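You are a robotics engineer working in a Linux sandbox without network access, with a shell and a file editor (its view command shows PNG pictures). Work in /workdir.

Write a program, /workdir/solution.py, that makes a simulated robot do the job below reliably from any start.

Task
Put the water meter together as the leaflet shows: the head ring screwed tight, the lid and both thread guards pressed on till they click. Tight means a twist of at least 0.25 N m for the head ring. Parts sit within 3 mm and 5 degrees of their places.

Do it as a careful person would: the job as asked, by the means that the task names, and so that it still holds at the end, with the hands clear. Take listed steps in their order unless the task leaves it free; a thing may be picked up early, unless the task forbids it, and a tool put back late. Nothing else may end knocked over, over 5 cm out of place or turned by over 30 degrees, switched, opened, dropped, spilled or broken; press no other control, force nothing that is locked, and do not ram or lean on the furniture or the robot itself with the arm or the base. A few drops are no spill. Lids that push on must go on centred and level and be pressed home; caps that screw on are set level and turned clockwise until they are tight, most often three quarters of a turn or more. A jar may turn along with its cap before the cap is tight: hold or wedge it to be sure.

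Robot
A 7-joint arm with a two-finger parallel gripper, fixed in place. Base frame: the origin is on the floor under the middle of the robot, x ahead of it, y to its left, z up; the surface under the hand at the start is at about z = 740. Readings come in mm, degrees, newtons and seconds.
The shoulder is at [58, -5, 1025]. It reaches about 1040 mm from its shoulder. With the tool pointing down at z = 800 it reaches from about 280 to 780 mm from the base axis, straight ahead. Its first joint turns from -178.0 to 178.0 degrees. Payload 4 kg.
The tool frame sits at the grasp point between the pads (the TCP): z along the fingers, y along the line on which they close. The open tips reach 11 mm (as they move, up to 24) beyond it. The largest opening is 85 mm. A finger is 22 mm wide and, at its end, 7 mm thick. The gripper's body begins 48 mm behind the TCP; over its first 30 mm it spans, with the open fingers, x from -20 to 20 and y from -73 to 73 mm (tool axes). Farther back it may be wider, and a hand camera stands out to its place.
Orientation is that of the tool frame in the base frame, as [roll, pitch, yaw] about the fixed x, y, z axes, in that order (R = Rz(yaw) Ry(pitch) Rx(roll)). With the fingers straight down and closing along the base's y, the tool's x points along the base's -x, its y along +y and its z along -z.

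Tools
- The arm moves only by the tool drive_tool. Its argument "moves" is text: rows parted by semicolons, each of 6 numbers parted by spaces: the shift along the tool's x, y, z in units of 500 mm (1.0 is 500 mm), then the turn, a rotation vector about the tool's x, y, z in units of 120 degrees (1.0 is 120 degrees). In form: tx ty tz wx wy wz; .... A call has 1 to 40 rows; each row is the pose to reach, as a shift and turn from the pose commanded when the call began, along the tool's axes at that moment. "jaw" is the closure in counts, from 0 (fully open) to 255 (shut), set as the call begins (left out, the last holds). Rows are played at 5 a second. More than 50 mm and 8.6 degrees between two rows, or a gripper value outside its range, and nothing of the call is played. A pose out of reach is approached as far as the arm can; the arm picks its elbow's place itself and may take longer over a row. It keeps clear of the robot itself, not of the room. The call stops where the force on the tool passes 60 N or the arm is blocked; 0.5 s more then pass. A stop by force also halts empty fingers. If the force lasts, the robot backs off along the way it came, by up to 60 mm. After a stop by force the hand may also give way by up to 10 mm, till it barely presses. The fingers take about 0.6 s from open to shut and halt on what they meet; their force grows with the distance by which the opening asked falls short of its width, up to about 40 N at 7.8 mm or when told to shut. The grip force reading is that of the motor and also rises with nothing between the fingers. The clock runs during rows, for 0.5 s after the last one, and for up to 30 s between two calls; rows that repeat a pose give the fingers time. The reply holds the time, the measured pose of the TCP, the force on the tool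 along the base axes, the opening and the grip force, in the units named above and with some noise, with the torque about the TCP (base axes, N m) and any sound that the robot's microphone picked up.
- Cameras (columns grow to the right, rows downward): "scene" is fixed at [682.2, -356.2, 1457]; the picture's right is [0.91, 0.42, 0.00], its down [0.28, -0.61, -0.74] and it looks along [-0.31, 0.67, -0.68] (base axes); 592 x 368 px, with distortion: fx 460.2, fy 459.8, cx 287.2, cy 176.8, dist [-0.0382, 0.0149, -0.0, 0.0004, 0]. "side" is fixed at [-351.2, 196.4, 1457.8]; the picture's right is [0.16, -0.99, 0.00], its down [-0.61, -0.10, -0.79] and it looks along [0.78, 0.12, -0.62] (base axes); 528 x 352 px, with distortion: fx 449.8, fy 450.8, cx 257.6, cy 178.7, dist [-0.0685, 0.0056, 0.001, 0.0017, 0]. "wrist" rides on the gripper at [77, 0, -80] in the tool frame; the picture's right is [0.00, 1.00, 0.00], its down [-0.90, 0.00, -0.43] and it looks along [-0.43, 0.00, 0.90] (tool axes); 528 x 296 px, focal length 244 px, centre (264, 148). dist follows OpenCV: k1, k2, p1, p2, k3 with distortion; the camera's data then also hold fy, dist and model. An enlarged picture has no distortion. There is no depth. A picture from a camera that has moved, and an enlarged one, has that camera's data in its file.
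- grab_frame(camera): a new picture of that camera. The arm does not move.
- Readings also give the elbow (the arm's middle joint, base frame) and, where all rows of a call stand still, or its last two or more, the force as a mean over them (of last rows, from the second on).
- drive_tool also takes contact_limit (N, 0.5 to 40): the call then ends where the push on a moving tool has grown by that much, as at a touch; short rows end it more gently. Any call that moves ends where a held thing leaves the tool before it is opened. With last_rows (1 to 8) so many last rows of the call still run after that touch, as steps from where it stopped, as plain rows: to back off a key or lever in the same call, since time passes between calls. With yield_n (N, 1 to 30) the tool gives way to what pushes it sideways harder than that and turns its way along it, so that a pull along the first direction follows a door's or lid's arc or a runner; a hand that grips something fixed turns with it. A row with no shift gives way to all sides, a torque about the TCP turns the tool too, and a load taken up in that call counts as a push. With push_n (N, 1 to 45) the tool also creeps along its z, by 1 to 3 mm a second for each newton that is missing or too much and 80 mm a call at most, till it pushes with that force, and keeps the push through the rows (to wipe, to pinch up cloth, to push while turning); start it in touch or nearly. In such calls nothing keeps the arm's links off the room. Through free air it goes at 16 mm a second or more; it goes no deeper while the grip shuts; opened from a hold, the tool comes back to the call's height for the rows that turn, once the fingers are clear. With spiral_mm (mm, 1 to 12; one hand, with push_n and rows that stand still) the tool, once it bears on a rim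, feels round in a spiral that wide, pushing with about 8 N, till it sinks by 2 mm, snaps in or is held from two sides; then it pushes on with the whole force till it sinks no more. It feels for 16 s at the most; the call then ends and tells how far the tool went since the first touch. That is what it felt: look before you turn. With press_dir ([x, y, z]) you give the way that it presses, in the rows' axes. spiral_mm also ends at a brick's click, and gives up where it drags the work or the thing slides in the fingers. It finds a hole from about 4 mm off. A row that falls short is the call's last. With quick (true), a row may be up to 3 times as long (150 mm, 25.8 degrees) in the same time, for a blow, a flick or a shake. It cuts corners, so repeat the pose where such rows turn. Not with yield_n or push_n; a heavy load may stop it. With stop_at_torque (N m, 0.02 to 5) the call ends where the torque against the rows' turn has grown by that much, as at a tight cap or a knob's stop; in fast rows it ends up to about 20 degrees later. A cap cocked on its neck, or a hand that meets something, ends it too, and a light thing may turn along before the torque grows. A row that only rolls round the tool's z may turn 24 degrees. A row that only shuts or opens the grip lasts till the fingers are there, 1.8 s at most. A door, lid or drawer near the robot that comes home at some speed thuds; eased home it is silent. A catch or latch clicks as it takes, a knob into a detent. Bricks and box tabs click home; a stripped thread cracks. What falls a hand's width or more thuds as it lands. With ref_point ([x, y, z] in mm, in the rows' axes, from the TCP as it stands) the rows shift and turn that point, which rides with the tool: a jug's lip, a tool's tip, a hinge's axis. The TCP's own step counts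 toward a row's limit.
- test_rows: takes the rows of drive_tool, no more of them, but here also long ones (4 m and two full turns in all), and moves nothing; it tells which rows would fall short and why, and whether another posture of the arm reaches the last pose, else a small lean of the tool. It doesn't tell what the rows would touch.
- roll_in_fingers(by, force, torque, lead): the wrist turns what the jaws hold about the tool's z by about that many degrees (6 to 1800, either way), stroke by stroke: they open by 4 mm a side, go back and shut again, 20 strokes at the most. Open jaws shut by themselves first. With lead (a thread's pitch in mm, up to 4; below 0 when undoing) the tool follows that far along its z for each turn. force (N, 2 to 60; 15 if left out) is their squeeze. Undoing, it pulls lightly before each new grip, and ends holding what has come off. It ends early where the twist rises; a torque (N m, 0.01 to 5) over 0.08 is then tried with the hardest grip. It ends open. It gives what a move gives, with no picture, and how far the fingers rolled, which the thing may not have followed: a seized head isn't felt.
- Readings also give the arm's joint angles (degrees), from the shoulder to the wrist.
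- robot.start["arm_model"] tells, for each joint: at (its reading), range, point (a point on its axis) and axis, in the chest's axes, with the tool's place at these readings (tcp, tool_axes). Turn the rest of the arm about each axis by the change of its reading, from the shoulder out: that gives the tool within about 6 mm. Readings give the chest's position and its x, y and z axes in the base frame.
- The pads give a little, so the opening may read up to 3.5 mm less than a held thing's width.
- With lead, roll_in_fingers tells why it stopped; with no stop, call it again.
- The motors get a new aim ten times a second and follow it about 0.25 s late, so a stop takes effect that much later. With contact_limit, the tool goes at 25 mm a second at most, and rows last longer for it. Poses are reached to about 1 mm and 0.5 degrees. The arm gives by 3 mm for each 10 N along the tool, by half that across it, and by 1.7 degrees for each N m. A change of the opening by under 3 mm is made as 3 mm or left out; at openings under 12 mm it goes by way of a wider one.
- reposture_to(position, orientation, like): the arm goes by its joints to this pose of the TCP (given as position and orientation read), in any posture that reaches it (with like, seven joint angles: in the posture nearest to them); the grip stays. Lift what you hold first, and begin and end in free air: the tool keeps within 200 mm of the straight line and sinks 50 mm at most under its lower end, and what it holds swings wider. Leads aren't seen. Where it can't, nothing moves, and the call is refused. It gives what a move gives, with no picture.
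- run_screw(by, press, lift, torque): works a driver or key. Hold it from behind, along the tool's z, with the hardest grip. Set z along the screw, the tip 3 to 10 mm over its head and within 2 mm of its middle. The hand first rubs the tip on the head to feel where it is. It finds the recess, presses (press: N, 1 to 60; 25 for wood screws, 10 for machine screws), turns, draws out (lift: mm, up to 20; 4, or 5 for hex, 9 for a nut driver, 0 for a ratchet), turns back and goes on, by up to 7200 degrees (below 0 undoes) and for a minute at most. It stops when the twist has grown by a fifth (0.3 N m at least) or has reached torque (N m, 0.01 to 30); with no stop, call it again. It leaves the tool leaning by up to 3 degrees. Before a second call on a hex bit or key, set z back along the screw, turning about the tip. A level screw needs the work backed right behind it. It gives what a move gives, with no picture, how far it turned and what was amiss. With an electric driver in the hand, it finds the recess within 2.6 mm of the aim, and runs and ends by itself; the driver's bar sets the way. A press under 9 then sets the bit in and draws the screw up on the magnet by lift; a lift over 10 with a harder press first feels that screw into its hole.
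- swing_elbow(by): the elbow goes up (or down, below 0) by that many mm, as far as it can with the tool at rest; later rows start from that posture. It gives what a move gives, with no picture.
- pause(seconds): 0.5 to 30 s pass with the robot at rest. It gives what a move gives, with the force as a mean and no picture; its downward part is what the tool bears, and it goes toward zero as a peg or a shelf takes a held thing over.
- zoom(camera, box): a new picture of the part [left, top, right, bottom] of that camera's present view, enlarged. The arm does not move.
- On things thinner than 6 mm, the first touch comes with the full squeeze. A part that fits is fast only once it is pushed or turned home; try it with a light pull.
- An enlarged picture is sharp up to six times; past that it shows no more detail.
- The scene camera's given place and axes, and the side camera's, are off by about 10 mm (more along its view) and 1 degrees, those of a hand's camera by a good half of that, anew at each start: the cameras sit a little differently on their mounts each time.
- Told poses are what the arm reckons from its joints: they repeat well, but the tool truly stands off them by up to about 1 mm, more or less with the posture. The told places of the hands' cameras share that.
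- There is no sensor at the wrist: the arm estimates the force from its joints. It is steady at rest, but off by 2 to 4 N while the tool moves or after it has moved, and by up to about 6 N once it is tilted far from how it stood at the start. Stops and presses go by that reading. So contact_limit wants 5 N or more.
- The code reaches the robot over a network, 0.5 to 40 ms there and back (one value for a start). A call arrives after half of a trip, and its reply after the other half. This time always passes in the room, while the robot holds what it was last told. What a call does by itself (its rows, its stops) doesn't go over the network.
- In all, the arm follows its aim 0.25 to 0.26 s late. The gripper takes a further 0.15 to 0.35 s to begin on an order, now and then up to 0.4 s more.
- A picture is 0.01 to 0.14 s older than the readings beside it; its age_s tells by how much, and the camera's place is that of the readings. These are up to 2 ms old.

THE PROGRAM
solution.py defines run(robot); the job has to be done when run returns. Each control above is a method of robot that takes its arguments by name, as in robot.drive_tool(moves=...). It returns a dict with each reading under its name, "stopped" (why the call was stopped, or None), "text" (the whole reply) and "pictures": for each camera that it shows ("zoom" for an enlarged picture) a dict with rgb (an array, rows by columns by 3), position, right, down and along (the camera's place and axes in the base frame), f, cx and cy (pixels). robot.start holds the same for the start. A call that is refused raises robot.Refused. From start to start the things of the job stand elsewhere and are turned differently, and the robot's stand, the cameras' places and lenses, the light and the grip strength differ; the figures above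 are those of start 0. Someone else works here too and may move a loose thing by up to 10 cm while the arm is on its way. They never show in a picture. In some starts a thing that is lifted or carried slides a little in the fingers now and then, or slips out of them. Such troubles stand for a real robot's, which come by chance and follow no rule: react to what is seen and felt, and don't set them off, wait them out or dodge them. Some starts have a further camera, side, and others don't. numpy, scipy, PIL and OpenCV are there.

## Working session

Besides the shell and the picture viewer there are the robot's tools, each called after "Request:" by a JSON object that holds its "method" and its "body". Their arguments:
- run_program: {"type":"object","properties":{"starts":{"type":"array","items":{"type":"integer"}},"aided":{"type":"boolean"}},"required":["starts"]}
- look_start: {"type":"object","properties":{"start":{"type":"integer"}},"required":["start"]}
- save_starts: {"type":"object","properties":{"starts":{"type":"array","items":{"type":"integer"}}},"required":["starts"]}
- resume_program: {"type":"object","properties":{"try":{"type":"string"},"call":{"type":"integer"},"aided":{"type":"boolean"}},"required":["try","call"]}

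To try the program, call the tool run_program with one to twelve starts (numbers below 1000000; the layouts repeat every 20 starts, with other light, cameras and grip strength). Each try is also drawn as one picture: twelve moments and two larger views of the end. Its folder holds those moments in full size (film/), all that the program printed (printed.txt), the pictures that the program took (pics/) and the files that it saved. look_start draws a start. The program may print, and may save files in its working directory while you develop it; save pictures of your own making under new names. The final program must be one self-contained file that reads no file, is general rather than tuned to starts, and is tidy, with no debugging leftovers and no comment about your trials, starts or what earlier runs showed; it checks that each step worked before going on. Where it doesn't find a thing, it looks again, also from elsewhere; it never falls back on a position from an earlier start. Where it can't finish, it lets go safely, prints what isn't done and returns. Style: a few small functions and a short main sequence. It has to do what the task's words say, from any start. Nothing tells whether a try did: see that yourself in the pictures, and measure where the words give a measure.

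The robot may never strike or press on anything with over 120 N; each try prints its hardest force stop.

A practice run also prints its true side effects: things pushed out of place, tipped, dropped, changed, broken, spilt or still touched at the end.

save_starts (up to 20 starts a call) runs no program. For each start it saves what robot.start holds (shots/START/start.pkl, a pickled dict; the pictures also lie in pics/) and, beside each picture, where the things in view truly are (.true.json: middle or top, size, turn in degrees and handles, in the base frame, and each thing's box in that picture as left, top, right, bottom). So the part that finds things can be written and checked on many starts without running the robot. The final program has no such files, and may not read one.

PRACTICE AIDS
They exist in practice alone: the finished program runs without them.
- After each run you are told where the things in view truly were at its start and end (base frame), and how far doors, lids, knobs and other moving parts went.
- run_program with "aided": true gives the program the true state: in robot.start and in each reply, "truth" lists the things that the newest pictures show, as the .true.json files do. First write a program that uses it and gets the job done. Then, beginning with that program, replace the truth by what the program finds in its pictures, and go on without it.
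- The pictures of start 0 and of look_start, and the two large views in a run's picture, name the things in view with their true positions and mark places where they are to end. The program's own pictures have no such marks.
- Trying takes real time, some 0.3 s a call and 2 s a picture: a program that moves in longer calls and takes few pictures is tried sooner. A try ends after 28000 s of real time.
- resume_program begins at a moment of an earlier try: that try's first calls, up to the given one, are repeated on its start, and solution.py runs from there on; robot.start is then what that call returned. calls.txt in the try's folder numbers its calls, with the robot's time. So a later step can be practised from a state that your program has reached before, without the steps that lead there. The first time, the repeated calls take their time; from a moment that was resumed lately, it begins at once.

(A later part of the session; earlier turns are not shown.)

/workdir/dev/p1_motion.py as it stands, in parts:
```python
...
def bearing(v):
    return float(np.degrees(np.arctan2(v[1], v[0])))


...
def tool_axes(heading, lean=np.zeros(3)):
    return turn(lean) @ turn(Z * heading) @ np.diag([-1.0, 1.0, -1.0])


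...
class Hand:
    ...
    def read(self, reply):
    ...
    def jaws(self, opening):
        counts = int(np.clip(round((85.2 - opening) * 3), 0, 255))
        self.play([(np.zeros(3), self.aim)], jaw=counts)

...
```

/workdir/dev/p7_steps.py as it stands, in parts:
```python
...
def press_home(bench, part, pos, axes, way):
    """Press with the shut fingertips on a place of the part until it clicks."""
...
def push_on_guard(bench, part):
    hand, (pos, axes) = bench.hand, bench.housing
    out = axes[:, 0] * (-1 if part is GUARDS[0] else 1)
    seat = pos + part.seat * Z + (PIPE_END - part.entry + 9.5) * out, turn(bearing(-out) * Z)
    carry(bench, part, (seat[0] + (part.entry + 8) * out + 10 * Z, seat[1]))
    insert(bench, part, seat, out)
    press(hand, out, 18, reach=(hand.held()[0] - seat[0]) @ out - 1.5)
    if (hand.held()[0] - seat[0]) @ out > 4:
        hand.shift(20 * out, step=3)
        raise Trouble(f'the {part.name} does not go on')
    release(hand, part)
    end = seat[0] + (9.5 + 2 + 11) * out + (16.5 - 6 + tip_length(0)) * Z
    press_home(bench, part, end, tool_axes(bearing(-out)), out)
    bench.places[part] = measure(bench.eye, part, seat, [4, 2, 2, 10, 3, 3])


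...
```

```bash
cd /workdir; cat dev/p1_motion.py dev/p2_vision.py
```

```text
"""Assemble the water meter: sieve, cup, impeller, plate, register, seal, head ring, lid, guards.

Lengths are in mm and angles in degrees. A pose is a (position, axes) pair in the base frame.
The heading is the compass direction in which the wrist camera looks when the fingers point down.
"""
from contextlib import suppress
from dataclasses import dataclass, replace
from itertools import product

import cv2
import numpy as np
from scipy.ndimage import binary_fill_holes, distance_transform_edt, map_coordinates, maximum_filter
from scipy.optimize import least_squares
from scipy.spatial.transform import Rotation

X, Y, Z = np.eye(3)
TABLE = 740.0
SHOULDER = np.array([59.0, 0.0, 1025.0])
WRIST_TO_TCP = 310.0
WRIST_RANGE = (265.0, 722.0)  # usable distance from the shoulder to the wrist
CAMERA_IN_TOOL = np.array([77.0, 0.0, -80.0])


class Trouble(Exception):
    """A step did not work."""


# ---------------------------------------------------------------- geometry

def turn(vector):
    return Rotation.from_rotvec(vector, degrees=True).as_matrix()


def turn_between(axes, other):
    """The rotation vector, in the first frame, that leads to the second."""
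    return Rotation.from_matrix(axes.T @ other).as_rotvec(degrees=True)


def unit(v):
    return v / np.linalg.norm(v, axis=-1, keepdims=True)


def length(v):
    return float(np.linalg.norm(v))


def wrap(angle):
    return (angle + 180) % 360 - 180


def compass(angle):
    return turn(Z * angle)[:, 0]


def bearing(v):
    return float(np.degrees(np.arctan2(v[1], v[0])))


def azimuth(point):
    return bearing(point - SHOULDER)


def at_height(point, z):
    return np.array([point[0], point[1], z])


def swing(a, b):
    """The shortest rotation vector that takes the direction a to b."""
    axis = np.cross(a, b)
    return axis / max(length(axis), 1e-9) * np.degrees(np.arctan2(length(axis), a @ b))


def placed(points, pose):
    return pose[0] + points @ pose[1].T


def moved(pose, change):
    """A pose shifted along and turned about its own axes."""
    return placed(np.array(change[:3]), pose), pose[1] @ turn(change[3:])


def tilt(pose):
    return length(swing(Z, pose[1][:, 2]))


def tool_pose(grasp, pose):
    """Where the tool is when the part that it holds in this grasp has that pose."""
    axes = pose[1] @ grasp[1].T
    return pose[0] - axes @ grasp[0], axes


def tool_axes(heading, lean=np.zeros(3)):
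    return turn(lean) @ turn(Z * heading) @ np.diag([-1.0, 1.0, -1.0])


def heading_and_lean(axes):
    lean = swing(-Z, axes[:, 2])
    return bearing(-(turn(-lean) @ axes)[:, 0]), lean


def in_reach(pos, axes):
    return WRIST_RANGE[0] < length(pos - axes[:, 2] * WRIST_TO_TCP - SHOULDER) < WRIST_RANGE[1]


def roll_at(point, heading):
    """About where the last joint stands for this heading; 0 is the middle of its range."""
    return wrap(heading - azimuth(point) + 180)


def tip_length(opening):
    """How far the fingertips stand beyond the TCP."""
    return np.sqrt(57.5 ** 2 - (opening / 2 - 5.7) ** 2) - 33.2


# ---------------------------------------------------------------- arm

class Hand:
    """Moves the tool and keeps its latest readings."""

    def __init__(self, robot):
        self.robot = robot
        self.aim = np.eye(3)  # the commanded axes, which rows refer to
        self.grasp = None  # the pose of the held part in the tool frame
        self.snaps = 0  # catches heard to take, less those heard to let go
        self.read(robot.start)

    def read(self, reply):
        self.reply = reply
        self.pos = np.array(reply['position'], float)
        self.axes = Rotation.from_euler('xyz', reply['orientation'], degrees=True).as_matrix()
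        self.force = np.array(reply['contact_force'], float)
        self.opening = reply['opening']
        heard = reply.get('text', '').partition('heard:')[2].split('\n')[0]
        self.snaps += ('snap' in heard or 'click' in heard) - ('pop' in heard)
        if length(turn_between(self.aim, self.axes)) > 0.7:
            self.aim = self.axes
        return reply

    def play(self, steps, **options):
        """Run (shift in base axes, tool axes) steps; tell whether the call was stopped."""
        rows = [np.r_[self.aim.T @ shift / 500, turn_between(self.aim, axes) / 120]
                for shift, axes in steps]
        text = ';'.join(' '.join(f'{v:.6f}' for v in row) for row in rows)
        reply = self.robot.drive_tool(moves=text, **options)
        self.aim = steps[-1][1]
        return bool(self.read(reply)['stopped'])

    def shift(self, offset, axes=None, step=15.0, rest=1, **options):
        """A short straight move. The arm aims at whole millimetres."""
        offset = np.round(offset)
        twist = turn_between(self.aim, self.aim if axes is None else axes)
        count = int(np.clip(np.ceil(max(length(offset) / step, length(twist) / 5)), 1, 38))
        shares = np.r_[np.arange(1, count + 1) / count, np.ones(rest)]
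        return self.play([(offset * s, self.aim @ turn(twist * s)) for s in shares], **options)

    def go(self, pos, axes=None, **options):
        return self.shift(pos - self.pos, axes, **options)

    def settle(self, pos, axes=None):
        """Come as near to a close pose as the arm can."""
        self.go(pos, axes)
        if np.abs(pos - self.pos).max() > 0.6:
            self.go(pos)

    def travel(self, pos, axes, speed=40.0):
        """A long, smooth move that keeps the last joint in range and stays off the base."""
        start, (heading0, lean0), (heading, lean) = self.pos, *map(heading_and_lean, (self.aim, axes))
        roll0 = self.reply['joint angles'][6]
        roll0 += wrap(roll_at(start, heading0) - roll0)
        roll = roll_at(pos, heading)
        sweep = roll - roll0 + wrap(azimuth(pos) - azimuth(start))
        if abs(sweep) > 300 and abs(roll0 + wrap(roll - roll0)) < 190:
            sweep = wrap(sweep)
        need = max(length(pos - start) / speed, np.hypot(sweep, length(lean - lean0)) / 7.5)
        count = int(np.ceil(1.5 * need)) + 1
        nearest = min(330, length((start - SHOULDER)[:2]), length((pos - SHOULDER)[:2]))
        path = []
        for s in np.arange(1, count + 1) / count:
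            s = s * s * (3 - 2 * s)
            point = start + (pos - start) * s
            point += compass(azimuth(point)) * max(0, nearest - length((point - SHOULDER)[:2]))
            path.append((point, tool_axes(heading0 + sweep * s, lean0 + (lean - lean0) * s)))
        path.append(path[-1])
        for leg in np.array_split(range(len(path)), np.ceil(max(len(path) / 40, abs(sweep) / 130))):
            if self.play([(path[row][0] - self.pos, path[row][1]) for row in leg]):
                raise Trouble('the arm was stopped on its way: ' + self.reply['stopped'])
        if length(self.pos - pos) > 8:
            raise Trouble('the arm did not reach its place')

    def jaws(self, opening):
        counts = int(np.clip(round((85.2 - opening) * 3), 0, 255))
        self.play([(np.zeros(3), self.aim)], jaw=counts)

    def rise(self, z):
        if self.pos[2] < z - 1:
            self.go(at_height(self.pos, z), step=20)

    def held(self):
        return placed(self.grasp[0], (self.pos, self.axes)), self.axes @ self.grasp[1]

    def hold(self, pose):
        self.grasp = (pose[0] - self.pos) @ self.axes, self.axes.T @ pose[1]


# ---------------------------------------------------------------- pictures

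COLOURS = {  # by lightness and by log(R/G) and log(B/G), each less that of the table
    'table': lambda light, r, b: (light > -0.9) & (abs(r) < 0.12) & (abs(b) < 0.15),
    'wood': lambda light, r, b: (r > 0.15) & (r < 0.6) & (b < -0.1) & (b < -0.45 * r),
    'black': lambda light, r, b: (light < -0.6) & (abs(r) < 0.4) & (abs(b) < 0.45),
    'white': lambda light, r, b: (light > -0.55) & (r + b > 0.18) & (r > 0) & (r < 0.3) & (abs(b - 0.2) < 0.17),
    'paper': lambda light, r, b: (light > 0.0) & (r + b > 0.18),
    'blue': lambda light, r, b: (b > 0.3) & (r < 0.0),
    'green': lambda light, r, b: (r < -0.22) & (b < -0.08),
    'red': lambda light, r, b: (r > 0.35) & (b > -0.42 * r),
    'orange': lambda light, r, b: (r > 0.4) & (b < -0.42 * r) & (b > -3.2 * (r - 0.25)),
    'gold': lambda light, r, b: (b < -0.22) & (r > -0.02) & (r < 0.6) & (b < -1.1 * r),
    'yellow': lambda light, r, b: (b < -0.3) & (r > -0.05) & (r < 0.13 - 0.17 * b),
}


class View:
    """A wrist picture. The mount is the camera's true shift and turn from where it is told."""

    def __init__(self, picture, mount):
        self.rgb, self.mount = picture['rgb'], mount
        self.f, self.centre = picture['f'], np.array([picture['cx'], picture['cy']]) - 0.5
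        told = np.column_stack([picture[name] for name in ('right', 'down', 'along')])
        self.told = np.array(picture['position'], float), Rotation.from_matrix(told).as_matrix()
        self.smooth = cv2.GaussianBlur(np.sqrt(self.rgb.astype(np.float32) / 255), (0, 0), 1.0)

    def pose(self, mount=None):
        mount = self.mount if mount is None else mount
        return self.told[0] + self.told[1] @ mount[:3], self.told[1] @ turn(mount[3:])

    def project(self, points, mount=None):
        eye, axes = self.pose(mount)
        seen = (points - eye) @ axes
        return self.f * seen[..., :2] / np.maximum(seen[..., 2:], 1) + self.centre

    def hit(self, pixels, z):
        """Where the rays through these pixels meet a level plane."""
        eye, axes = self.pose()
        flat = (np.asarray(pixels, float) - self.centre) / self.f
        rays = flat @ axes[:, :2].T + axes[:, 2]
        return eye + rays * (z - eye[2]) / rays[..., 2:]

    def sample(self, image, points):
        return map_coordinates(image, self.project(points)[:, ::-1].T, order=1)

    def tones(self):
        logs = np.log(cv2.GaussianBlur(self.rgb.astype(np.float32), (0, 0), 0.6) + 8)
        return np.dstack([logs[..., 1], logs[..., 0] - logs[..., 1], logs[..., 2] - logs[..., 1]])

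    def table_tone(self):
        tones = self.tones()
        light, r, b = tones.transpose(2, 0, 1)
        greenish = (r + b < -0.12) & (abs(r + 0.1) < 0.15) & (b > -0.4) & (light > 4)
        if greenish.sum() < 200:
            return np.array([4.9, -0.12, -0.19])
        return np.median(tones[greenish & (r + b <= np.median((r + b)[greenish]))], axis=0)

    def mask(self, colour):
        if not hasattr(self, 'relative'):
            self.relative = (self.tones() - self.table_tone()).transpose(2, 0, 1)
        return COLOURS[colour](*self.relative).astype(np.float32)


class Plan:
    """A square of a level plane, on which a picture is seen as from straight above."""

    def __init__(self, view, middle, half, cell):
        steps = np.arange(-half, half + cell, cell)
        self.points = middle + steps[None, :, None] * X + steps[:, None, None] * Y
        self.pixels = view.project(self.points).astype(np.float32)
        self.cell = cell

    def draw(self, image):
        return cv2.remap(image, self.pixels, None, cv2.INTER_LINEAR)

    def offsets(self, half):
        steps = np.arange(-(half // self.cell), half // self.cell + 1) * self.cell
        return np.meshgrid(steps, steps)

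    @staticmethod
    def mean(layer, region):
        return cv2.filter2D(layer, -1, region.astype(np.float32) / region.sum())

    def peaks(self, score, least):
        best = (score == maximum_filter(score, int(30 / self.cell))) & (score > least)
        return sorted(zip(*np.nonzero(best)), key=lambda cell: -score[cell])


def spot_housings(view, middle, half):
    """Brass discs with a pipe on either side, as (score, pose), the best first."""
    plan = Plan(view, at_height(middle, TABLE + 42), half, 2.5)
    brass = plan.draw(view.mask('gold'))
    x, y = plan.offsets(82)
    body = np.hypot(x, y) - 28
    disc = plan.mean(brass, body < -3)
    rows, columns = np.nonzero(disc > 0.7)
    if not len(rows):
        return []
    crop = np.s_[max(rows.min() - 35, 0):rows.max() + 35, max(columns.min() - 35, 0):columns.max() + 35]
    scores, angles = [], range(0, 180, 6)
    for angle in angles:
        along, across = np.tensordot(turn(Z * angle)[:2, :2].T, [x, y], 1)
        gap = np.minimum(body, np.maximum(abs(along) - 66, abs(across) - 14))
        pipes = [plan.mean(brass[crop], (gap < -1) & (side * along > 36)) for side in (1, -1)]
        scores.append(np.minimum(*pipes) * disc[crop] - plan.mean(brass[crop], (gap > 3) & (gap < 14)))
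    score, best = np.max(scores, axis=0), np.argmax(scores, axis=0)
    return [(score[cell], (at_height(plan.points[crop][cell], TABLE), turn(Z * angles[best[cell]])))
            for cell in plan.peaks(score, 0.4)]
```

```bash
cd /workdir; cat dev/p3_fit.py dev/p4_eye.py
```

```text
# ---------------------------------------------------------------- fitting shapes to edges

def circle(radius, z, count=48):
    angles = (np.arange(count) + 0.5) * 2 * np.pi / count
    out = np.outer(np.cos(angles), X) + np.outer(np.sin(angles), Y)
    return radius * out + z * Z, np.cross(Z, out)


def line(a, b):
    count = max(2, int(length(b - a) / 2.5))
    return np.linspace(a, b, count + 2)[1:-1], np.tile(unit(b - a), (count, 1))


def flanks(a, b, radius, eye):
    """The two outlines of a cylinder from a to b."""
    axis = unit(b - a)
    to_eye = eye - a - axis * ((eye - a) @ axis)
    if length(to_eye) < 1.5 * radius:
        return []
    near = radius / length(to_eye)
    side = np.cross(axis, unit(to_eye)) * np.sqrt(1 - near ** 2)
    return [line(a + radius * out, b + radius * out)
            for out in (near * unit(to_eye) + side, near * unit(to_eye) - side)]


class Round:
    """A turned shape: its outline as (radius, z) from the foot up, and the hole in its top."""

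    period = 0  # the spin after which it looks the same again

    def __init__(self, outline, hole=0.0):
        self.outline, self.hole = np.array(outline, float), hole
        self.radius, self.height = self.outline.max(axis=0)

    def curves(self, eye):
        curves = [circle(r, z) for r, z in self.outline]
        if self.hole:
            curves.append(circle(self.hole, self.height))
        for (r, z), (r1, z1) in zip(self.outline, self.outline[1:]):
            if r == r1 and z1 - z > 6:
                curves += flanks(z * Z, z1 * Z, r, eye)
        return curves

    def above(self, z):
        """What shows of the shape when it is sunk by z into another."""
        return Round([(r, max(h, z)) for r, h in self.outline], self.hole)

    def width(self, points):
        return np.hypot(points[..., 0], points[..., 1])

    def edges(self, eye):
        """Points and tangents of the edges that an eye at this place in the shape's frame sees."""
        points, tangents = map(np.vstack, zip(*self.curves(eye)))
        rays = points[:, None] + unit(eye - points)[:, None] * np.arange(0.7, 90, 0.7)[:, None]
        outer = np.interp(rays[..., 2], *self.outline.T[::-1], left=0, right=0)
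        seen = ~((self.width(rays) < outer - 0.1) & (self.width(rays) > self.hole + 0.1)).any(axis=1)
        return points[seen], tangents[seen]


class Housing(Round):
    """The meter's body; its pipes run along x."""

    def __init__(self):
        super().__init__([(28.55, 51), (28.55, FLANGE_Z), (24.04, FLANGE_Z), (24.04, RIM_Z)], 22.05)

    def curves(self, eye):
        curves = [circle(28.55, FLANGE_Z), circle(24.04, RIM_Z), circle(22.05, RIM_Z)]
        for way in (X, -X):
            for start, end, radius in ((34, 46, 12.5), (46, 51, 15.0), (51, 65, 12.67)):
                curves += flanks(way * start + PIPE_Z * Z, way * end + PIPE_Z * Z, radius, eye)
        return curves


class Impeller(Round):
    """Seven vanes on a shaft with a knob."""

    period = 360 / 7

    def __init__(self):
        super().__init__([(14.3, 0), (14.3, 19), (4.8, 19), (4.8, 32), (6, 32), (6, 46), (5, 47)])

    def width(self, points):
        radius = super().width(points)
        aside = radius * np.sin(abs(np.angle((points[..., 0] + 1j * points[..., 1]) ** 7)) / 7)
        return np.where((aside > 0.7) & (radius > 4.8) & (points[..., 2] < 19), 99, radius)

    def curves(self, eye):
        curves = [circle(r, z, 24) for r, z in self.outline[-3:]] + flanks(32 * Z, 46 * Z, 6, eye)
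        for vane, y in product(range(7), (-0.7, 0.7)):
            corners = np.array([[5, y, 19], [14.3, y, 19], [14.3, y, 0], [5, y, 0]]) @ turn(vane * self.period * Z)
            curves += [line(a, b) for a, b in zip(corners, corners[1:])]
        return curves


class Guard(Round):
    """An eight-sided cap that lies on a flat, open towards +x."""

    period = 180
    MOUTH = np.array([9.5, 0, 16.5]), turn(-90 * Y)

    def __init__(self):
        super().__init__([(16.5, 0), (16.5, 18), (15.5, 19)])
        self.height = 33.0

    def width(self, points):
        x, y = abs(points[..., 0]), abs(points[..., 1])
        return np.maximum(np.maximum(x, y), (x + y) / np.sqrt(2))

    def curves(self, eye):
        corners = circle(1 / np.cos(np.pi / 8), 0, 8)[0]
        loops = [corners * r + z * Z for r, z in self.outline]
        curves = [line(a, b) for loop in loops for a, b in zip(loop, np.roll(loop, 1, axis=0))]
        return curves + [line(a, b) for a, b in zip(loops[0], loops[1])]

    def edges(self, eye):
        points, tangents = super().edges((eye - self.MOUTH[0]) @ self.MOUTH[1])
        return placed(points, self.MOUTH), tangents @ self.MOUTH[1].T


PIPE_Z, FLANGE_Z, RIM_Z, PIPE_END = 38.0, 56.4, 68.4, 65.3
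HOUSING = Housing()


class Edges:
    """How strongly a picture changes across each edge of a shape, near where that should lie."""

    def __init__(self, view, shape, pose, reach):
        eye = view.pose()[0]
        points, tangents = shape.edges((eye - pose[0]) @ pose[1])
        pixels = view.project(placed(points, pose))
        along = unit(view.project(placed(points + 0.1 * tangents, pose)) - pixels)
        inside = ((pixels > 3) & (pixels < np.array(view.rgb.shape[1::-1]) - 4)).all(axis=1)
        if inside.sum() < 20:
            raise Trouble('a thing is out of view')
        self.view, self.points, self.pixels = view, points[inside], pixels[inside]
        self.normals = along[inside, ::-1] * [1, -1]
        self.scale = view.f / length(placed(self.points, pose).mean(axis=0) - eye)
        self.steps = np.arange(-np.ceil(reach * self.scale) - 2, np.ceil(reach * self.scale) + 2.1, 0.5)
        across = self.pixels[:, None] + self.normals[:, None] * self.steps[:, None]
        samples = np.float32([across + along[inside, None] * s for s in (-1.5, 0, 1.5)])
        colours = np.mean([[map_coordinates(view.smooth[..., c], grid[..., ::-1].T, order=1, mode='nearest').T
                            for c in range(3)] for grid in samples], axis=0)
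        self.slope = np.linalg.norm(np.gradient(colours, 0.5, axis=2), axis=0)
        self.crest = (self.slope == maximum_filter(self.slope, (1, 5))) & (self.slope > 0.007)
        self.crest[:, [0, -1]] = False
        self.snap(reach)

    def offsets(self, pose, mount=None):
        """How far, in pixels, this pose puts the edges from where they were looked for."""
        return ((self.view.project(placed(self.points, pose), mount) - self.pixels) * self.normals).sum(1)

    def snap(self, reach):
        """Choose for each point the strong, near edge."""
        worth = self.crest * np.minimum(self.slope, 0.03) * np.exp(-(self.steps / self.scale / reach) ** 2)
        best = np.clip(worth.argmax(axis=1), 1, len(self.steps) - 2)
        a, b, c = (self.slope[np.arange(len(best)), best + k] for k in (-1, 0, 1))
        self.found = worth.max(axis=1) > 0
        self.at = self.steps[best] + self.found * 0.25 * (a - c) / np.minimum(a - 2 * b + c, -1e-9)

    def misses(self, pose, mount=None):
        return ((self.offsets(pose, mount) - self.at) / self.scale)[self.found]

    def support(self, pose):
        return float((abs(self.misses(pose)) < 0.3).sum() / len(self.points))

    def search(self, pose, freedom):
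        """The change of pose, on a grid, that puts most points on edges."""
        axes = [np.linspace(-f, f, 2 * min(int(f / step), 14) + 1) if f >= step else [0.0]
                for f, step in zip(freedom, [0.6] * 3 + [2.0] * 3)]
        grid = np.stack(np.meshgrid(*axes), -1).reshape(-1, 6)
        rates = np.array([self.offsets(moved(pose, 0.1 * e)) / 0.1 for e in np.eye(6)])
        worth = np.float32(self.crest * np.minimum(self.slope, 0.03))
        worth = cv2.GaussianBlur(worth, (int(3 * self.scale) * 2 + 1, 1), 0.7 * self.scale)
        cells = np.clip(np.float32(grid) @ np.float32(2 * rates) + len(self.steps) / 2, 0, len(self.steps) - 1)
        score = worth[np.arange(len(worth)), cells.astype(int)].mean(axis=1)
        return grid[np.argmax(score * (1 - 0.03 * ((grid / np.maximum(freedom, 1e-6)) ** 2).sum(axis=1)))]


def fit(view, shape, guess, freedom):
    """Fit a pose within about `freedom` (along and about its own axes) of the guess."""
    freedom = np.maximum(np.array(freedom, float), 1e-3)
    reach = length(freedom[:3]) + np.radians(freedom[3:].max()) * shape.radius + 1
    change = Edges(view, shape, guess, reach).search(guess, freedom)
    for reach in (1.0, 0.6, 0.4):
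        edges = Edges(view, shape, moved(guess, change), reach)
        soft = reach / 2
        change = least_squares(lambda c: np.r_[soft * np.arctan(edges.misses(moved(guess, c)) / soft), c / freedom],
                               change, x_scale=freedom, max_nfev=12).x
    return moved(guess, change), edges


# ---------------------------------------------------------------- looking

class Eye:
    """The wrist camera, with its mount error once that is measured."""

    def __init__(self, hand):
        self.hand, self.mount = hand, np.zeros(6)
        self.lens = hand.robot.start['pictures']['wrist']
        self.in_tool = hand.axes.T @ View(self.lens, self.mount).told[1]

    def look(self):
        return View(self.hand.robot.grab_frame(camera='wrist')['pictures']['wrist'], self.mount)

    def zoom(self, point, radius):
        """An enlarged picture of what lies within the radius of a point."""
        hand, lens = self.hand, self.lens
        seen = ((point - hand.pos) @ hand.axes - CAMERA_IN_TOOL) @ self.in_tool - self.mount[:3]
        seen = seen @ turn(self.mount[3:])
        size = np.array(lens['rgb'].shape[1::-1])
        half = np.clip(lens['f'] * radius * length(seen) / seen[2] ** 2, 25, size[1] / 2 - 1)
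        middle = np.clip(lens['f'] * seen[:2] / seen[2] + [lens['cx'], lens['cy']], half, size - half)
        reply = hand.robot.zoom(camera='wrist', box=[int(v) for v in np.r_[middle - half, middle + half]])
        return View(reply['pictures']['zoom'], self.mount)


def vantage(point, heading, distance, behind=0.0):
    """The tool pose that has a point so far ahead of the fingers, leaning as little as it can."""
    axis = np.cross(compass(azimuth(point)), Z)
    for angle in sorted(range(-40, 41, 2), key=abs):
        axes = tool_axes(heading, axis * angle)
        pos = point - axes @ [behind, 0, distance]
        if in_reach(pos, axes):
            return pos, axes
    raise Trouble('a place is out of reach')


def see_housing(eye, pose):
    """Fit the housing in a new picture."""
    view = eye.zoom(pose[0] + 45 * Z, 80)
    found = spot_housings(view, pose[0], 110)
    if not found:
        raise Trouble('the housing is not in view')
    pos, axes = found[0][1]
    if axes[:, 0] @ pose[1][:, 0] < 0:
        axes = axes @ turn(180 * Z)
    pose, edges = fit(view, HOUSING, (pos, axes), [7, 7, 18, 0, 0, 6])
    if edges.support(pose) < 0.45:
        raise Trouble('that is not the housing')
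    return view, pose


def calibrate(eye, pose):
    """See the housing from three sides; that gives its pose and the camera's mount error."""
    heading, sights = bearing(pose[1][:, 0]), []
    for turned, distance, behind in ((0, 170, 30), (0, 60, 0), (-90, 60, 0), (-90, 150, 50),
                                     (-180, 170, -30), (-180, 60, 0)):
        eye.hand.travel(*vantage(pose[0] + FLANGE_Z * Z, heading + turned, distance, behind))
        with suppress(Trouble):
            sights.append(see_housing(eye, pose))
    if len(sights) < 4:
        raise Trouble('the housing could not be measured')
    views, poses = zip(*sights)
    first = at_height(poses[0][0], TABLE), poses[0][1]

    def housing(x):
        return moved(first, np.array([x[6], x[7], 0, 0, 0, x[8]]))

    x = np.zeros(9)
    for reach in (0.6, 0.6, 0.4):
        edges = [Edges(view, HOUSING, pose, reach) for view, pose in zip(views, poses)]
        x = least_squares(lambda x: np.concatenate([e.misses(housing(x), x[:6]) for e in edges]
                                                   + [x[:6] / [60, 60, 60, 8, 8, 8]]),
                          x, loss='soft_l1', f_scale=0.15).x
        eye.mount[:], poses = x[:6], [housing(x)] * len(views)
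    return housing(x)


def find_housing(eye):
    """Look over the table from high up, starting where the scene camera points."""
    hand = eye.hand
    scene = View(hand.robot.start['pictures']['scene'], np.zeros(6))
    middle = scene.hit(scene.centre, TABLE)
    for side, radius in ((0, 400), (25, 400), (-25, 400), (10, 480), (-10, 480), (50, 400), (-50, 400)):
        angle = azimuth(middle) + side
        hand.travel(at_height(SHOULDER + radius * compass(angle), TABLE + 380), tool_axes(angle - 30))
        for _, guess in spot_housings(eye.look(), middle, 420)[:3]:
            with suppress(Trouble):
                pos, axes = see_housing(eye, guess)[1]
                heading = bearing(axes[:, 0])
                heading += 180 * (roll_at(pos, heading) < 0)
                return calibrate(eye, (at_height(pos, TABLE), turn(heading * Z)))
    raise Trouble('the housing was not found')
```

```bash
cd /workdir; cat dev/p5_parts.py dev/p6_bench.py; cat dev/x_log.py dev/hook.py dev/lg.sh dev/build.sh; ls runs | tail -5
```

```text
# ---------------------------------------------------------------- the parts

@dataclass(eq=False)
class Part:
    name: str
    colour: str
    shape: Round
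    radius: float  # at its widest
    width: float  # between the fingers
    grip: float  # height of the fingertips over its foot
    seat: float  # height of its foot over the table once it is fitted
    entry: float  # how far short of its seat it first meets the meter
    slack: float = 2.5  # how far short of its seat it may stop before it is screwed or pressed
    squeeze: float = 3.0
    pitch: int = 0  # of the hand that holds it; below 0 the hand leans back


SIEVE = Part('sieve basket', 'black', Round([(21, 0), (21, 25)], 19), 21, 42, 17.5, 52, 17)
CUP = Part('measuring cup', 'white', Round([(18, 0), (18, 31)], 16), 18, 36, 23.5, 55, 22)
IMPELLER = Part('impeller', 'orange', Impeller(), 14.5, 12, 33, 58, 28)
PLATE = Part('bearing plate', 'green', Round([(20, 4), (20, 14)], 6.5), 20, 40, 4, 82, 23)
REGISTER = Part('dial register', 'white', Round([(20.5, 0), (20.5, 23), (19.5, 24)]), 20.5, 41, 6, 96, 9)
SEAL = Part('seal ring', 'red', Round([(28.5, 0), (28.5, 5)], 24.7), 28.5, 6, -3, FLANGE_Z, 64, squeeze=6)
HEAD = Part('head ring', 'gold', Round([(28.5, 0), (28.5, 21.5), (25, 26), (25, 61.7), (24.2, 63)], 16.7),
            28.5, 50, 36, 61, 59, slack=9)
LID = Part('dial lid', 'blue', Round([(28, 0), (28, 10), (26.3, 12)]), 28, 56, 2, 117, 7, slack=4)
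GUARD = Part('thread guard', 'yellow', Guard(), 18, 33, 5, PIPE_Z - 16.5, 14.5, slack=12, squeeze=9, pitch=-15)
GUARDS = GUARD, replace(GUARD, name='second thread guard')
PARTS = SIEVE, CUP, IMPELLER, PLATE, REGISTER, SEAL, HEAD, LID, *GUARDS
KNOB = Round(IMPELLER.shape.outline[-3:])
TIGHT = 0.38  # N m, with a margin over the 0.25 that the head ring needs
SEAL_REST = 10.0  # the height of the wooden rest on which the seal is laid out


def spot(view, part, middle, half):
    """Places where a patch of the part's colour and size lies on the table, the best first."""
    heights = [SEAL_REST] if part is SEAL else np.array([0.1, 0.5, 0.9]) * part.shape.height
    plans = [Plan(view, at_height(middle, TABLE + height), half, 2.0) for height in heights]
    colour, table = ([plan.draw(mask) for plan in plans] for mask in map(view.mask, (part.colour, 'table')))
    plan = plans[0]
    out = np.hypot(*plan.offsets(part.radius + 22)) - part.radius
    patch, around = out < -1, (out > 8) & (out < 22)
    if part is SEAL:
        patch, around = abs(out + 2) < 3, around | (out < -9)
    score = plan.mean(np.mean(colour, axis=0), patch) - 2 * plan.mean(np.min(colour, axis=0), around)
    score *= np.minimum(plan.mean(np.mean(table, axis=0), around) / 0.5, 1)
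    return [at_height(plan.points[cell], TABLE) for cell in plan.peaks(cv2.GaussianBlur(score, (0, 0), 1.5), 0.3)]


def looks_like(view, part, pose):
    """Whether the part's top has the right colour; only the register has a dark counter."""
    shape = part.shape
    rim = circle((shape.outline[-1, 0] + shape.hole) / 2 if shape.hole else 5, shape.height)[0]
    if part is REGISTER:
        face = np.vstack([circle(r, shape.height)[0] for r in (4, 7, 10, 13)])
        light = view.sample(view.smooth[..., 1], placed(face, pose))
        if np.percentile(light, 6) > 0.8 * np.median(light):
            return False
        rim = circle(17, shape.height)[0]
    return view.sample(view.mask(part.colour), placed(rim, pose)).mean() > 0.3


def measure(eye, part, guess, freedom, shape=None, spins=(0,), coloured=False):
    """Fit the part in an enlarged picture; it must show its edges."""
    size = np.hypot(part.radius, part.shape.height / 2) + max(freedom[:3]) + 4
    view = eye.zoom(placed(part.shape.height / 2 * Z, guess), size)
    fits = [fit(view, shape or part.shape, moved(guess, [0, 0, 0, 0, 0, spin]), freedom) for spin in spins]
    pose, edges = max(fits, key=lambda f: f[1].support(f[0]))
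    if edges.support(pose) < (0.4 if part is SEAL else 0.5) or coloured and not looks_like(view, part, pose):
        raise Trouble(f'the {part.name} is not where it was expected')
    return pose


def measure_loose(eye, part, place):
    """The pose of a part that stands near this place on the table."""
    if part is SEAL:
        return measure(eye, part, (place + 6 * Z, np.eye(3)), [8, 8, 8, 0, 0, 0], coloured=True)
    spins = np.arange(0, part.shape.period or 1, 26)
    freedom = [9, 9, 0.5, 0, 0, 14] if part.shape.period else [13, 13, 0.5, 0, 0, 0]
    return measure(eye, part, (place, np.eye(3)), freedom, spins=spins, coloured=True)


def rest_direction(eye, pose):
    """The compass direction of the wooden rest under the seal, or None if there is none."""
    view = eye.zoom(pose[0], 45)
    bar = np.array([[x, y, 3] for x in range(-20, 21, 4) for y in (-4, 0, 4)], float)
    wood = view.mask('wood')
    shares = {angle: view.sample(wood, placed(bar, (pose[0], turn(angle * Z)))).mean()
              for angle in range(0, 180, 3)}
    best = [2 * angle for angle, share in shares.items() if share > max(0.4, max(shares.values()) - 0.1)]
    return bearing(sum(map(compass, best))) / 2 if best else None


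def mouth_contrast(eye, pose):
    """How plainly a bore shows in the -x end of a guard."""
    view = eye.zoom(pose[0] + 16 * Z, 28)
    end = moved(pose, [-9.5, 0, 16.5, 0, 90, 0])
    rings = [view.sample(view.smooth.sum(axis=2), placed(circle(r, 0)[0], end)) for r in (11.5, 14.8)]
    return float(np.mean(abs(rings[0] - rings[1])))


# ---------------------------------------------------------------- the bench

LEAFLET_WIDTH = 420.0


def hand_points(opening):
    """Points on the outside of the fingers, the camera and the gripper's box, in the tool frame."""
    finger = (11, 0, 0), (11, 7, 0), (11, 14, 10), (14, 14, 35), (14, 32, 42), (19, 32, 65)
    points = [(way * x, side * (opening / 2 + y), tip_length(opening) - back)
              for x, y, back in finger for side in (1, -1) for way in (1, 0, -1)]
    points += [(x, y, z) for x, z in ((97, -80), (68, -72), (-56, -90), (-34, -90)) for y in (-30, 0, 30)]
    return np.array(points)


def grasp_of(part, pitch=0, side=0, foot=0):
    """The part's pose in the tool frame; the seal is taken by its wall, on one side."""
    axes = tool_axes(0) @ turn(pitch * Y)
    lowest = 0.8 + 11 * abs(np.sin(np.radians(pitch))) - foot
    tips = max(part.grip, lowest) * Z + side * 25.2 * Y
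    return tip_length(part.width) * Z - tips @ axes, axes.T


def spot_leaflet(view, middle, back):
    """The ends of the straight edge on which the white sheet stands."""
    plan = Plan(view, middle + 150 * back, 360, 3.0)
    paper = cv2.morphologyEx(np.uint8(plan.draw(view.mask('paper')) > 0.5), cv2.MORPH_OPEN, np.ones((5, 5)))
    border = (cv2.dilate(paper, np.ones((3, 3))) > paper) & (plan.draw(view.mask('table')) > 0.3)
    points = plan.points[border]
    best = points[:0]
    for angle in range(-45, 46):
        near = abs(((points - middle) @ turn(angle * Z) @ back)[:, None] - np.arange(80, 260, 2)) < 3
        near = near[:, near.sum(axis=0).argmax()]
        if near.sum() > len(best):
            best, along = points[near], turn((angle - 90) * Z) @ back
    if len(best) < 70:
        raise Trouble('the leaflet was not found')
    order = np.argsort(best @ along)
    runs = np.split(best[order], np.nonzero(np.diff(best[order] @ along) > 80)[0] + 1)
    ends = max(runs, key=len)[[0, -1]]
    unseen = max(LEAFLET_WIDTH - length(ends[1] - ends[0]), 0)
    return (ends.mean(axis=0), turn(bearing(along) * Z)), LEAFLET_WIDTH + unseen


class Bench:
    """What is known of the housing, the loose parts and the leaflet, and safe ways between them."""

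    def __init__(self, hand):
        self.hand, self.eye = hand, Eye(hand)
        self.housing = find_housing(self.eye)
        self.top = TABLE + RIM_Z  # of the meter as built so far
        self.places = {}
        pos, axes = self.housing
        self.back = axes[:, 1] * np.sign(axes[:, 1] @ (pos - SHOULDER))
        self.leaflet, self.leaflet_width = (pos + 130 * self.back, turn((bearing(self.back) - 90) * Z)), 500
        with suppress(Trouble):
            self.leaflet, self.leaflet_width = spot_leaflet(self.look_down(pos + 110 * self.back), pos, self.back)

    def room(self, points, part):
        """How near these points come to anything but this part."""
        things = [[*self.housing[0][:2], self.top, 29]]
        things += [[*placed(x * X, self.housing)[:2], TABLE + 55, 17] for x in (-55, -35, 35, 55)]
        things += [[*pose[0][:2], pose[0][2] + other.shape.height, other.radius + 1]
                   for other, pose in self.places.items() if other is not part]
        things = np.array(things)
        aside = np.linalg.norm(points[:, None, :2] - things[:, :2], axis=2) - things[:, 3]
        x, y, z = ((points - self.leaflet[0]) @ self.leaflet[1]).T
        sheet = np.max([abs(x) - self.leaflet_width / 2, 0.57 * z - 0.82 * y, z - 270], axis=0) - 8
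        return min(np.maximum(aside, points[:, 2:] - things[:, 2]).min(), sheet.min())

    def move(self, pos, axes, speed=40.0):
        """Go up, across and down, by way of the front where a place lies beside the leaflet."""
        hand, back = self.hand, self.leaflet[1][:, 1]
        safe = self.top + 15 + (hand.pos[2] - hand.held()[0][2] if hand.grasp else 25)
        hand.rise(safe)
        stops = [(hand.pos, hand.aim), (at_height(pos, max(pos[2], safe)), axes)]
        if length((pos - hand.pos)[:2]) > 120:
            for point, turned in stops:
                behind = (point - self.leaflet[0]) @ back
                if behind > 0 and point[2] < TABLE + 290:
                    hand.travel(point - back * (behind + 40), turned, speed)
        hand.travel(*stops[1], speed)
        if pos[2] < safe:
            hand.go(pos)

    def choose_grasp(self, part, pose, spins):
        """The part's pose, spun about its axis, and the reachable grasp with most room."""
        body, options = hand_points(part.width + 14), []
        pitches = range(-30, -4 if part.pitch else 31, 5)
        for spin, pitch, side in product(spins, pitches, (1, -1) if part is SEAL else (0,)):
            spun, grasp = moved(pose, [0, 0, 0, 0, 0, spin]), grasp_of(part, pitch, side, pose[0][2] - TABLE)
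            pos, axes = tool_pose(grasp, spun)
            if in_reach(pos, axes) and in_reach(pos + (self.top + 15 - TABLE) * Z, axes):
                room = min(self.room(placed(body, (pos, axes)), part), 15)
                effort = 0.4 * abs(pitch - part.pitch) + 0.01 * abs(roll_at(pos, bearing(spun[1][:, 0])) - 45)
                options.append((room + 2 * min(room - 4, 0) - effort, spun, grasp))
        if not options:
            raise Trouble(f'the {part.name} is out of reach')
        return max(options, key=lambda option: option[0])[1:]

    def look_down(self, point, distance=330, turned=180):
        self.move(*vantage(point, bearing(self.back) + turned, distance, -50))
        return self.eye.look()

    def note_parts(self, view, parts):
        """Measure those of these parts that are to be seen in the picture."""
        for part in parts:
            for place in spot(view, part, self.housing[0], 480)[:5]:
                taken = [length((place - pose[0])[:2]) < 25 for pose in self.places.values()]
                if part not in self.places and not any(taken) and length(place - self.housing[0]) > 45:
                    with suppress(Trouble):
                        self.places[part] = measure_loose(self.eye, part, place)

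    def survey(self, parts, first=()):
        """Look for these parts from one place after another until all are found."""
        along = self.housing[1][:, 0]
        stops = [(point, 240, 180) for point in first]
        for turned, behind, steps in ((180, -40, (0, 240, -240)), (130, 20, (-260, 0, 260)),
                                      (-130, -90, (260, 0, -260))):
            stops += [(self.housing[0] + step * along + behind * self.back, 300, turned) for step in steps]
        for stop in stops:
            missing = [part for part in parts if part not in self.places]
            if missing:
                with suppress(Trouble):
                    self.note_parts(self.look_down(*stop), missing)
_fit,_run,_measure=fit,run,measure
G={}
def fit(view,shape,guess,freedom):
    p,e=_fit(view,shape,guess,freedom); G['cand'].append((e.support(p),p,view,shape,guess)); return p,e
def caller(): return '<'.join(f.name for f in traceback.extract_stack()[-3::-1][:4] if f.name not in('w','measure','run','_run','<module>','fit_part'))
def measure(eye,part,guess,freedom,*a,**k):
    G['cand']=[]; ok=False; R=G['robot']
    try:
        p=_measure(eye,part,guess,freedom,*a,**k); ok=True; return p
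    finally:
        if G['cand']:
            s,p,v,sh,g=max(G['cand'],key=lambda c:c[0])
            R.fits.append((len(R.pics)-1,part.name+' '+caller().split('<')[0]+('' if ok else ' NO'),p))
            T=[t for t in getattr(R,'truth0',[]) if t['name'] in part.name]
            LOG(f"see#{R.n}",'ok' if ok else 'no' if 'note_parts' in caller() else 'NO',part.name,caller(),p[0],'d',(p[0]-guess[0])@guess[1],'rot',turn_between(guess[1],p[1]),'tilt',round(tilt(p),1),'sup',round(s,2),'col',looks_like(v,part,p),*[('T',t['centre'],t['tilt']) for t in T])
def _ti(self,*a):
    Exception.__init__(self,*a)
    if 'note_parts' not in caller(): LOG('TROUBLE',*a,caller())
Trouble.__init__=_ti
def trace(f,show=False):
    def w(*a,**k):
        if not show: LOG('==',f.__name__,*[x.name for x in a if isinstance(x,Part)],'#',G['robot'].n)
        r=f(*a,**k)
        if show: LOG('->',f.__name__,show(r,*a))
        return r
    return w
for n in ('fit_part','recover'): globals()[n]=trace(globals()[n])
calibrate=trace(calibrate,lambda r,eye,p:(r[0],round(bearing(r[1][:,0]),2),eye.mount))
spot_leaflet=trace(spot_leaflet,lambda r,*a:(r[0][0],round(bearing(r[0][1][:,0])),round(r[1])))
mouth_contrast=trace(mouth_contrast,lambda r,*a:round(r,3))
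rest_direction=trace(rest_direction,lambda r,*a:r)
seal_is_down=trace(seal_is_down,lambda r,*a:r)
press=trace(press,lambda r,h,*a:(h.snaps,h.force))
insert=trace(insert,lambda r,b,part,seat,way:(b.hand.held()[0]-seat[0])@seat[1])
Bench.choose_grasp=trace(Bench.choose_grasp,lambda r,*a:(round(bearing(r[0][1][:,0])),'pitch',round(turn_between(tool_axes(0),r[1][1].T)[1])))
_bi=Bench.__init__
def bi(s,h): G['bench']=s; _bi(s,h)
Bench.__init__=bi
def run(robot):
    robot=G['robot']=Spy(robot); robot.fits=[]; G['cand']=[]; t=time.time(); c=time.process_time()
    try: _run(robot); LOG('END')
    except Exception: LOG(traceback.format_exc()); print('CRASH')
    b=G['bench']; LOG('real',round(time.time()-t),'cpu',round(time.process_time()-c))
    for p in robot.pics: p['rgb']=cv2.imencode('.png',p['rgb'])[1]
    pickle.dump(dict(pics=robot.pics,truth=robot.start.get('truth'),housing=getattr(b,'housing',None),mount=b.eye.mount,fits=robot.fits,leaflet=getattr(b,'leaflet',None)),open('data.pkl','wb'))


# ================================================================ dev hooks
import pickle, time, traceback
np.set_printoptions(precision=2, suppress=True, linewidth=200)
def LOG(*a):
    with open('log.txt','a') as f: print(*a,file=f)
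class Spy:
    def __init__(s,robot):
        s.r=robot; s.start=robot.start; s.Refused=robot.Refused; s.n=0; s.last=robot.start; s.pics=[]; s.truth0=[]
    def __getattr__(s,name):
        def call(**kw):
            s.n+=1
            r=getattr(s.r,name)(**kw)
            k={a:b for a,b in kw.items() if a!='moves'}
            if 'position' in r:
                s.last=r
                extra=[l for l in r['text'].split('\n') if l.split(':')[0] not in ('time_s','position','orientation','contact_force','moment','opening','grasp_force','joint angles','elbow','chest position','chest axes',"joints allow a turn about the tool's z of")]
                LOG(f"  #{s.n} t{r['time_s']} {'' if name=='drive_tool' else name}{k or ''} r{kw.get('moves','').count(';')+1} P{r['position']} O{r['orientation']} F{r['contact_force']} M{r['moment']} op{r['opening']} g{r['grasp_force']} J{[round(j) for j in r['joint angles']]}",*extra)
            else: LOG(f"  #{s.n} {name} {k}")
            if "truth" in r: s.truth=s.truth0=r["truth"]
            for c,p in r.get('pictures',{}).items(): p['n']=s.n; p['truth']=s.truth0; p['hand']=(s.last['position'],s.last['orientation'],s.last['opening'])
            s.pics+=[dict(p) for p in r.get('pictures',{}).values()]
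            return r
        return call
#!/bin/bash
# short log: own notes, plus calls with options/sounds.  lg.sh run from-pattern to-pattern width
r=$(ls -d /workdir/runs/*$1* | head -1)
sed -n "/${2:-.}/,/${3:-^real}/p" $r/log.txt | grep -v -E "^  #[0-9]+ (zoom|grab_frame)|^see#[0-9]+ no " | sed -E "s/ mean force: \[[^]]*\]//" | grep -v -E '^  #[0-9]+ t[0-9.]+  r[0-9]+ P.*J\[[^]]*\]$' | sed -E "s/ O\[[^]]*\]//; s/ J\[[^]]*\]//; s/ M\[[^]]*\]//; s/ col True//; s/\('T', /T/g; s/ rot \[[-0. ]*\] tilt 0.0//; s/\.0([],])/\1/g; s/ t[0-9.]+ / /; s/contact_limit/cl/; s/the force on the tool changed by as much as was asked; the commanded pose now lies on the measured pose/touch/; s/<[a-z_<]+//; s/ +/ /g; s/([0-9]\.[0-9])[0-9]/\1/g" | cut -c1-${4:-200}
#!/bin/bash
cd /workdir/dev; if [ -n "$1" ]; then cat p[0-9]*.py hook.py "$@" > ../solution.py; else cat p[0-9]*.py > ../solution.py; fi; python3 -m py_compile ../solution.py && wc -l ../solution.py
024_start0
025_start0
026_start0
026_start1
026_start2
```

```bash
cd /workdir/dev; python3 - <<'E'
s=open('p7_steps.py').read()
s=s.replace("""    press_home(bench, part, end, tool_axes(bearing(-out)), out)
""","""    press_home(bench, part, end, tool_axes(bearing(-out)), out)
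    hand.jaws(85)
""")
open('p7_steps.py','w').write(s)
E
./build.sh x_log.py
```

```text
1180 ../solution.py
```

Request:
{"method": "run_program", "body": {"starts": [3,4,5,6], "aided": true}}

```text
start 3: the program ran to its end; ended at 584 s after 353 calls; force stops 0; side effects: none; picture: runs/027_start3/film.png
truly, at the start (base frame, mm): sieve basket middle [473.0, 576.0, 752.0], turned -42.0 degrees; measuring cup middle [282.0, 346.0, 755.0], turned -150.0 degrees; impeller middle [340.0, 219.0, 763.0], turned -178.0 degrees; bearing plate middle [388.0, 396.0, 747.0], turned 54.0 degrees; dial register middle [392.0, 518.0, 752.0], turned 8.0 degrees; seal ring middle [527.0, 195.0, 752.0], turned -45.0 degrees; head ring middle [619.0, 257.0, 771.0], turned 176.0 degrees; dial lid middle [746.0, 138.0, 746.0], turned 175.0 degrees; thread guard middle [385.0, 292.0, 756.0], turned -94.0 degrees; thread guard middle [544.0, 287.0, 756.0], turned -126.0 degrees
truly, at the end (base frame, mm): sieve basket middle [487.0, 361.0, 804.0], turned -27.0 degrees; measuring cup middle [487.0, 362.0, 810.0], turned -122.0 degrees; impeller middle [487.0, 362.0, 821.0], turned -147.0 degrees; bearing plate middle [487.0, 362.0, 828.0], turned 39.0 degrees; dial register middle [488.0, 361.0, 847.0], turned 43.0 degrees; seal ring middle [488.0, 361.0, 798.0], turned 52.0 degrees; head ring middle [488.0, 361.0, 832.0], turned -122.0 degrees; dial lid middle [488.0, 361.0, 863.0], turned -110.0 degrees; thread guard middle [531.0, 318.0, 777.0], turned -134.0 degrees; thread guard middle [445.0, 404.0, 777.0], turned -134.0 degrees; leaflet middle [724.0, 445.0, 873.0], turned -40.0 degrees
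truly, parts that move: brown mailer right inner wall turns from 90 (shut) to 0 (open) degrees: 0 at the start, 0 to 0 on the way, 0 at the end

start 4: the program ran to its end; ended at 587 s after 356 calls; force stops 0; side effects: none; picture: runs/027_start4/film.png
truly, at the start (base frame, mm): sieve basket middle [318.0, 531.0, 752.0], turned -51.0 degrees; measuring cup middle [576.0, 289.0, 755.0], turned 48.0 degrees; impeller middle [536.0, 508.0, 763.0], turned 9.0 degrees; bearing plate middle [382.0, 473.0, 747.0], turned 83.0 degrees; dial register middle [261.0, 302.0, 752.0], turned 19.0 degrees; seal ring middle [527.0, 195.0, 752.0], turned -45.0 degrees; head ring middle [451.0, 536.0, 771.0], turned -24.0 degrees; dial lid middle [761.0, 180.0, 746.0], turned -9.0 degrees; thread guard middle [337.0, 289.0, 756.0], turned -105.0 degrees; thread guard middle [444.0, 167.0, 756.0], turned -86.0 degrees; seal tin middle [92.0, 643.0, 748.0], turned -45.0 degrees; brown mailer right inner wall middle [16.0, 713.0, 741.0], turned to 0.0 degrees (shut 90.0, open 0.0)
truly, at the end (base frame, mm): sieve basket middle [487.0, 361.0, 804.0], turned -26.0 degrees; measuring cup middle [487.0, 361.0, 810.0], turned 72.0 degrees; impeller middle [487.0, 361.0, 821.0], turned 6.0 degrees; bearing plate middle [486.0, 361.0, 828.0], turned 128.0 degrees; dial register middle [487.0, 361.0, 847.0], turned 44.0 degrees; seal ring middle [487.0, 360.0, 798.0], turned -91.0 degrees; head ring middle [488.0, 361.0, 832.0], turned 5.0 degrees; dial lid middle [488.0, 361.0, 863.0], turned 86.0 degrees; thread guard middle [445.0, 404.0, 777.0], turned -135.0 degrees; thread guard middle [531.0, 318.0, 777.0], turned 48.0 degrees; leaflet middle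 [769.0, 491.0, 873.0], turned -50.0 degrees
truly, parts that move: brown mailer right inner wall turns from 90 (shut) to 0 (open) degrees: 0 at the start, 0 to 0 on the way, 0 at the end; brown mailer right wall top turns from 90 (shut) to 0 (open) degrees: 0 at the start, 0 to 0 on the way, 0 at the end; brown mailer right outer wall turns from 90 (shut) to 0 (open) degrees: -0 at the start, -0 to -0 on the way, -0 at the end; brown mailer right back ear turns from 90 (shut) to 0 (open) degrees: 0 at the start, 0 to 0 on the way, 0 at the end; brown mailer right lid wing turns from 90 (shut) to 0 (open) degrees: 0 at the start, 0 to 0 on the way, 0 at the end

start 5: the program ran to its end; ended at 578 s after 348 calls; force stops 0; side effects: none; picture: runs/027_start5/film.png
truly, at the start (base frame, mm): sieve basket middle [422.0, -79.0, 752.0], turned -92.0 degrees; measuring cup middle [404.0, 43.0, 755.0], turned -139.0 degrees; impeller middle [353.0, 143.0, 763.0], turned -79.0 degrees; bearing plate middle [317.0, -91.0, 747.0], turned 141.0 degrees; dial register middle [549.0, -237.0, 752.0], turned -105.0 degrees; seal ring middle [410.0, -234.0, 752.0], turned -90.0 degrees; head ring middle [515.0, 24.0, 771.0], turned -35.0 degrees; dial lid middle [388.0, -373.0, 746.0], turned -150.0 degrees; thread guard middle [336.0, -21.0, 756.0], turned -162.0 degrees; thread guard middle [460.0, -172.0, 756.0], turned -139.0 degrees; seal tin middle [420.0, 390.0, 748.0], turned -90.0 degrees
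truly, at the end (base frame, mm): sieve basket middle [500.0, -90.0, 804.0], turned -27.0 degrees; measuring cup middle [500.0, -89.0, 810.0], turned -98.0 degrees; impeller middle [500.0, -90.0, 821.0], turned -38.0 degrees; bearing plate middle [500.0, -89.0, 828.0], turned -159.0 degrees; dial register middle [500.0, -90.0, 847.0], turned -35.0 degrees; seal ring middle [500.0, -90.0, 798.0], turned 5.0 degrees; head ring middle [500.0, -90.0, 833.0], turned 10.0 degrees; dial lid middle [500.0, -90.0, 863.0], turned -60.0 degrees; thread guard middle [500.0, -151.0, 777.0], turned -180.0 degrees; thread guard middle [500.0, -29.0, 777.0], turned -179.0 degrees; leaflet middle [788.0, -146.0, 873.0], turned -83.0 degrees
truly, parts that move: brown mailer right inner wall turns from 90 (shut) to 0 (open) degrees: 0 at the start, 0 to 0 on the way, 0 at the end; brown mailer right outer wall turns from 90 (shut) to 0 (open) degrees: -0 at the start, -0 to -0 on the way, -0 at the end; brown mailer right front ear turns from 90 (shut) to 0 (open) degrees: -0 at the start, -0 to -0 on the way, -0 at the end

start 6: the program ran to its end; ended at 145 s after 119 calls; force stops 0; side effects: none; picture: runs/027_start6/film.png
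truly, at the start (base frame, mm): sieve basket middle [272.0, 452.0, 752.0], turned 142.0 degrees; measuring cup middle [396.0, 416.0, 755.0], turned 177.0 degrees; impeller middle [351.0, 713.0, 763.0], turned 151.0 degrees; bearing plate middle [486.0, 596.0, 747.0], turned 103.0 degrees; dial register middle [369.0, 590.0, 752.0], turned 53.0 degrees; seal ring middle [527.0, 336.0, 752.0], turned -45.0 degrees; head ring middle [638.0, 445.0, 771.0], turned -64.0 degrees; dial lid middle [586.0, 537.0, 746.0], turned -156.0 degrees; thread guard middle [354.0, 453.0, 756.0], turned -119.0 degrees; thread guard middle [448.0, 366.0, 756.0], turned -115.0 degrees
truly, at the end (base frame, mm): sieve basket middle [488.0, 503.0, 804.0], turned 166.0 degrees; measuring cup middle [487.0, 503.0, 810.0], turned -158.0 degrees; impeller middle [390.0, 674.0, 755.0], turned -134.0 degrees; bearing plate middle [486.0, 596.0, 747.0], turned 103.0 degrees; dial register middle [369.0, 590.0, 752.0], turned 53.0 degrees; seal ring middle [527.0, 336.0, 752.0], turned -45.0 degrees; head ring middle [638.0, 445.0, 771.0], turned -64.0 degrees; dial lid middle [586.0, 537.0, 746.0], turned -156.0 degrees; thread guard middle [354.0, 453.0, 756.0], turned -119.0 degrees; thread guard middle [448.0, 366.0, 756.0], turned -115.0 degrees; seal tin middle [92.0, 785.0, 748.0], turned -45.0 degrees; brown mailer right inner wall middle [15.0, 854.0, 741.0], turned to 0.0 degrees (shut 90.0, open 0.0)
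truly, parts that move: brown mailer right inner wall turns from 90 (shut) to 0 (open) degrees: 0 at the start, 0 to 0 on the way, 0 at the end; brown mailer right wall top turns from 90 (shut) to 0 (open) degrees: 0 at the start, 0 to 0 on the way, 0 at the end; brown mailer right back ear turns from 90 (shut) to 0 (open) degrees: 0 at the start, 0 to 0 on the way, 0 at the end; brown mailer right outer wall turns from 90 (shut) to 0 (open) degrees: -0 at the start, -0 to -0 on the way, -0 at the end
Stopped, because the impeller is not in the fingers. Not fitted: impeller, bearing plate, dial register, seal ring, head ring, dial lid, thread guard, second thread guard
```

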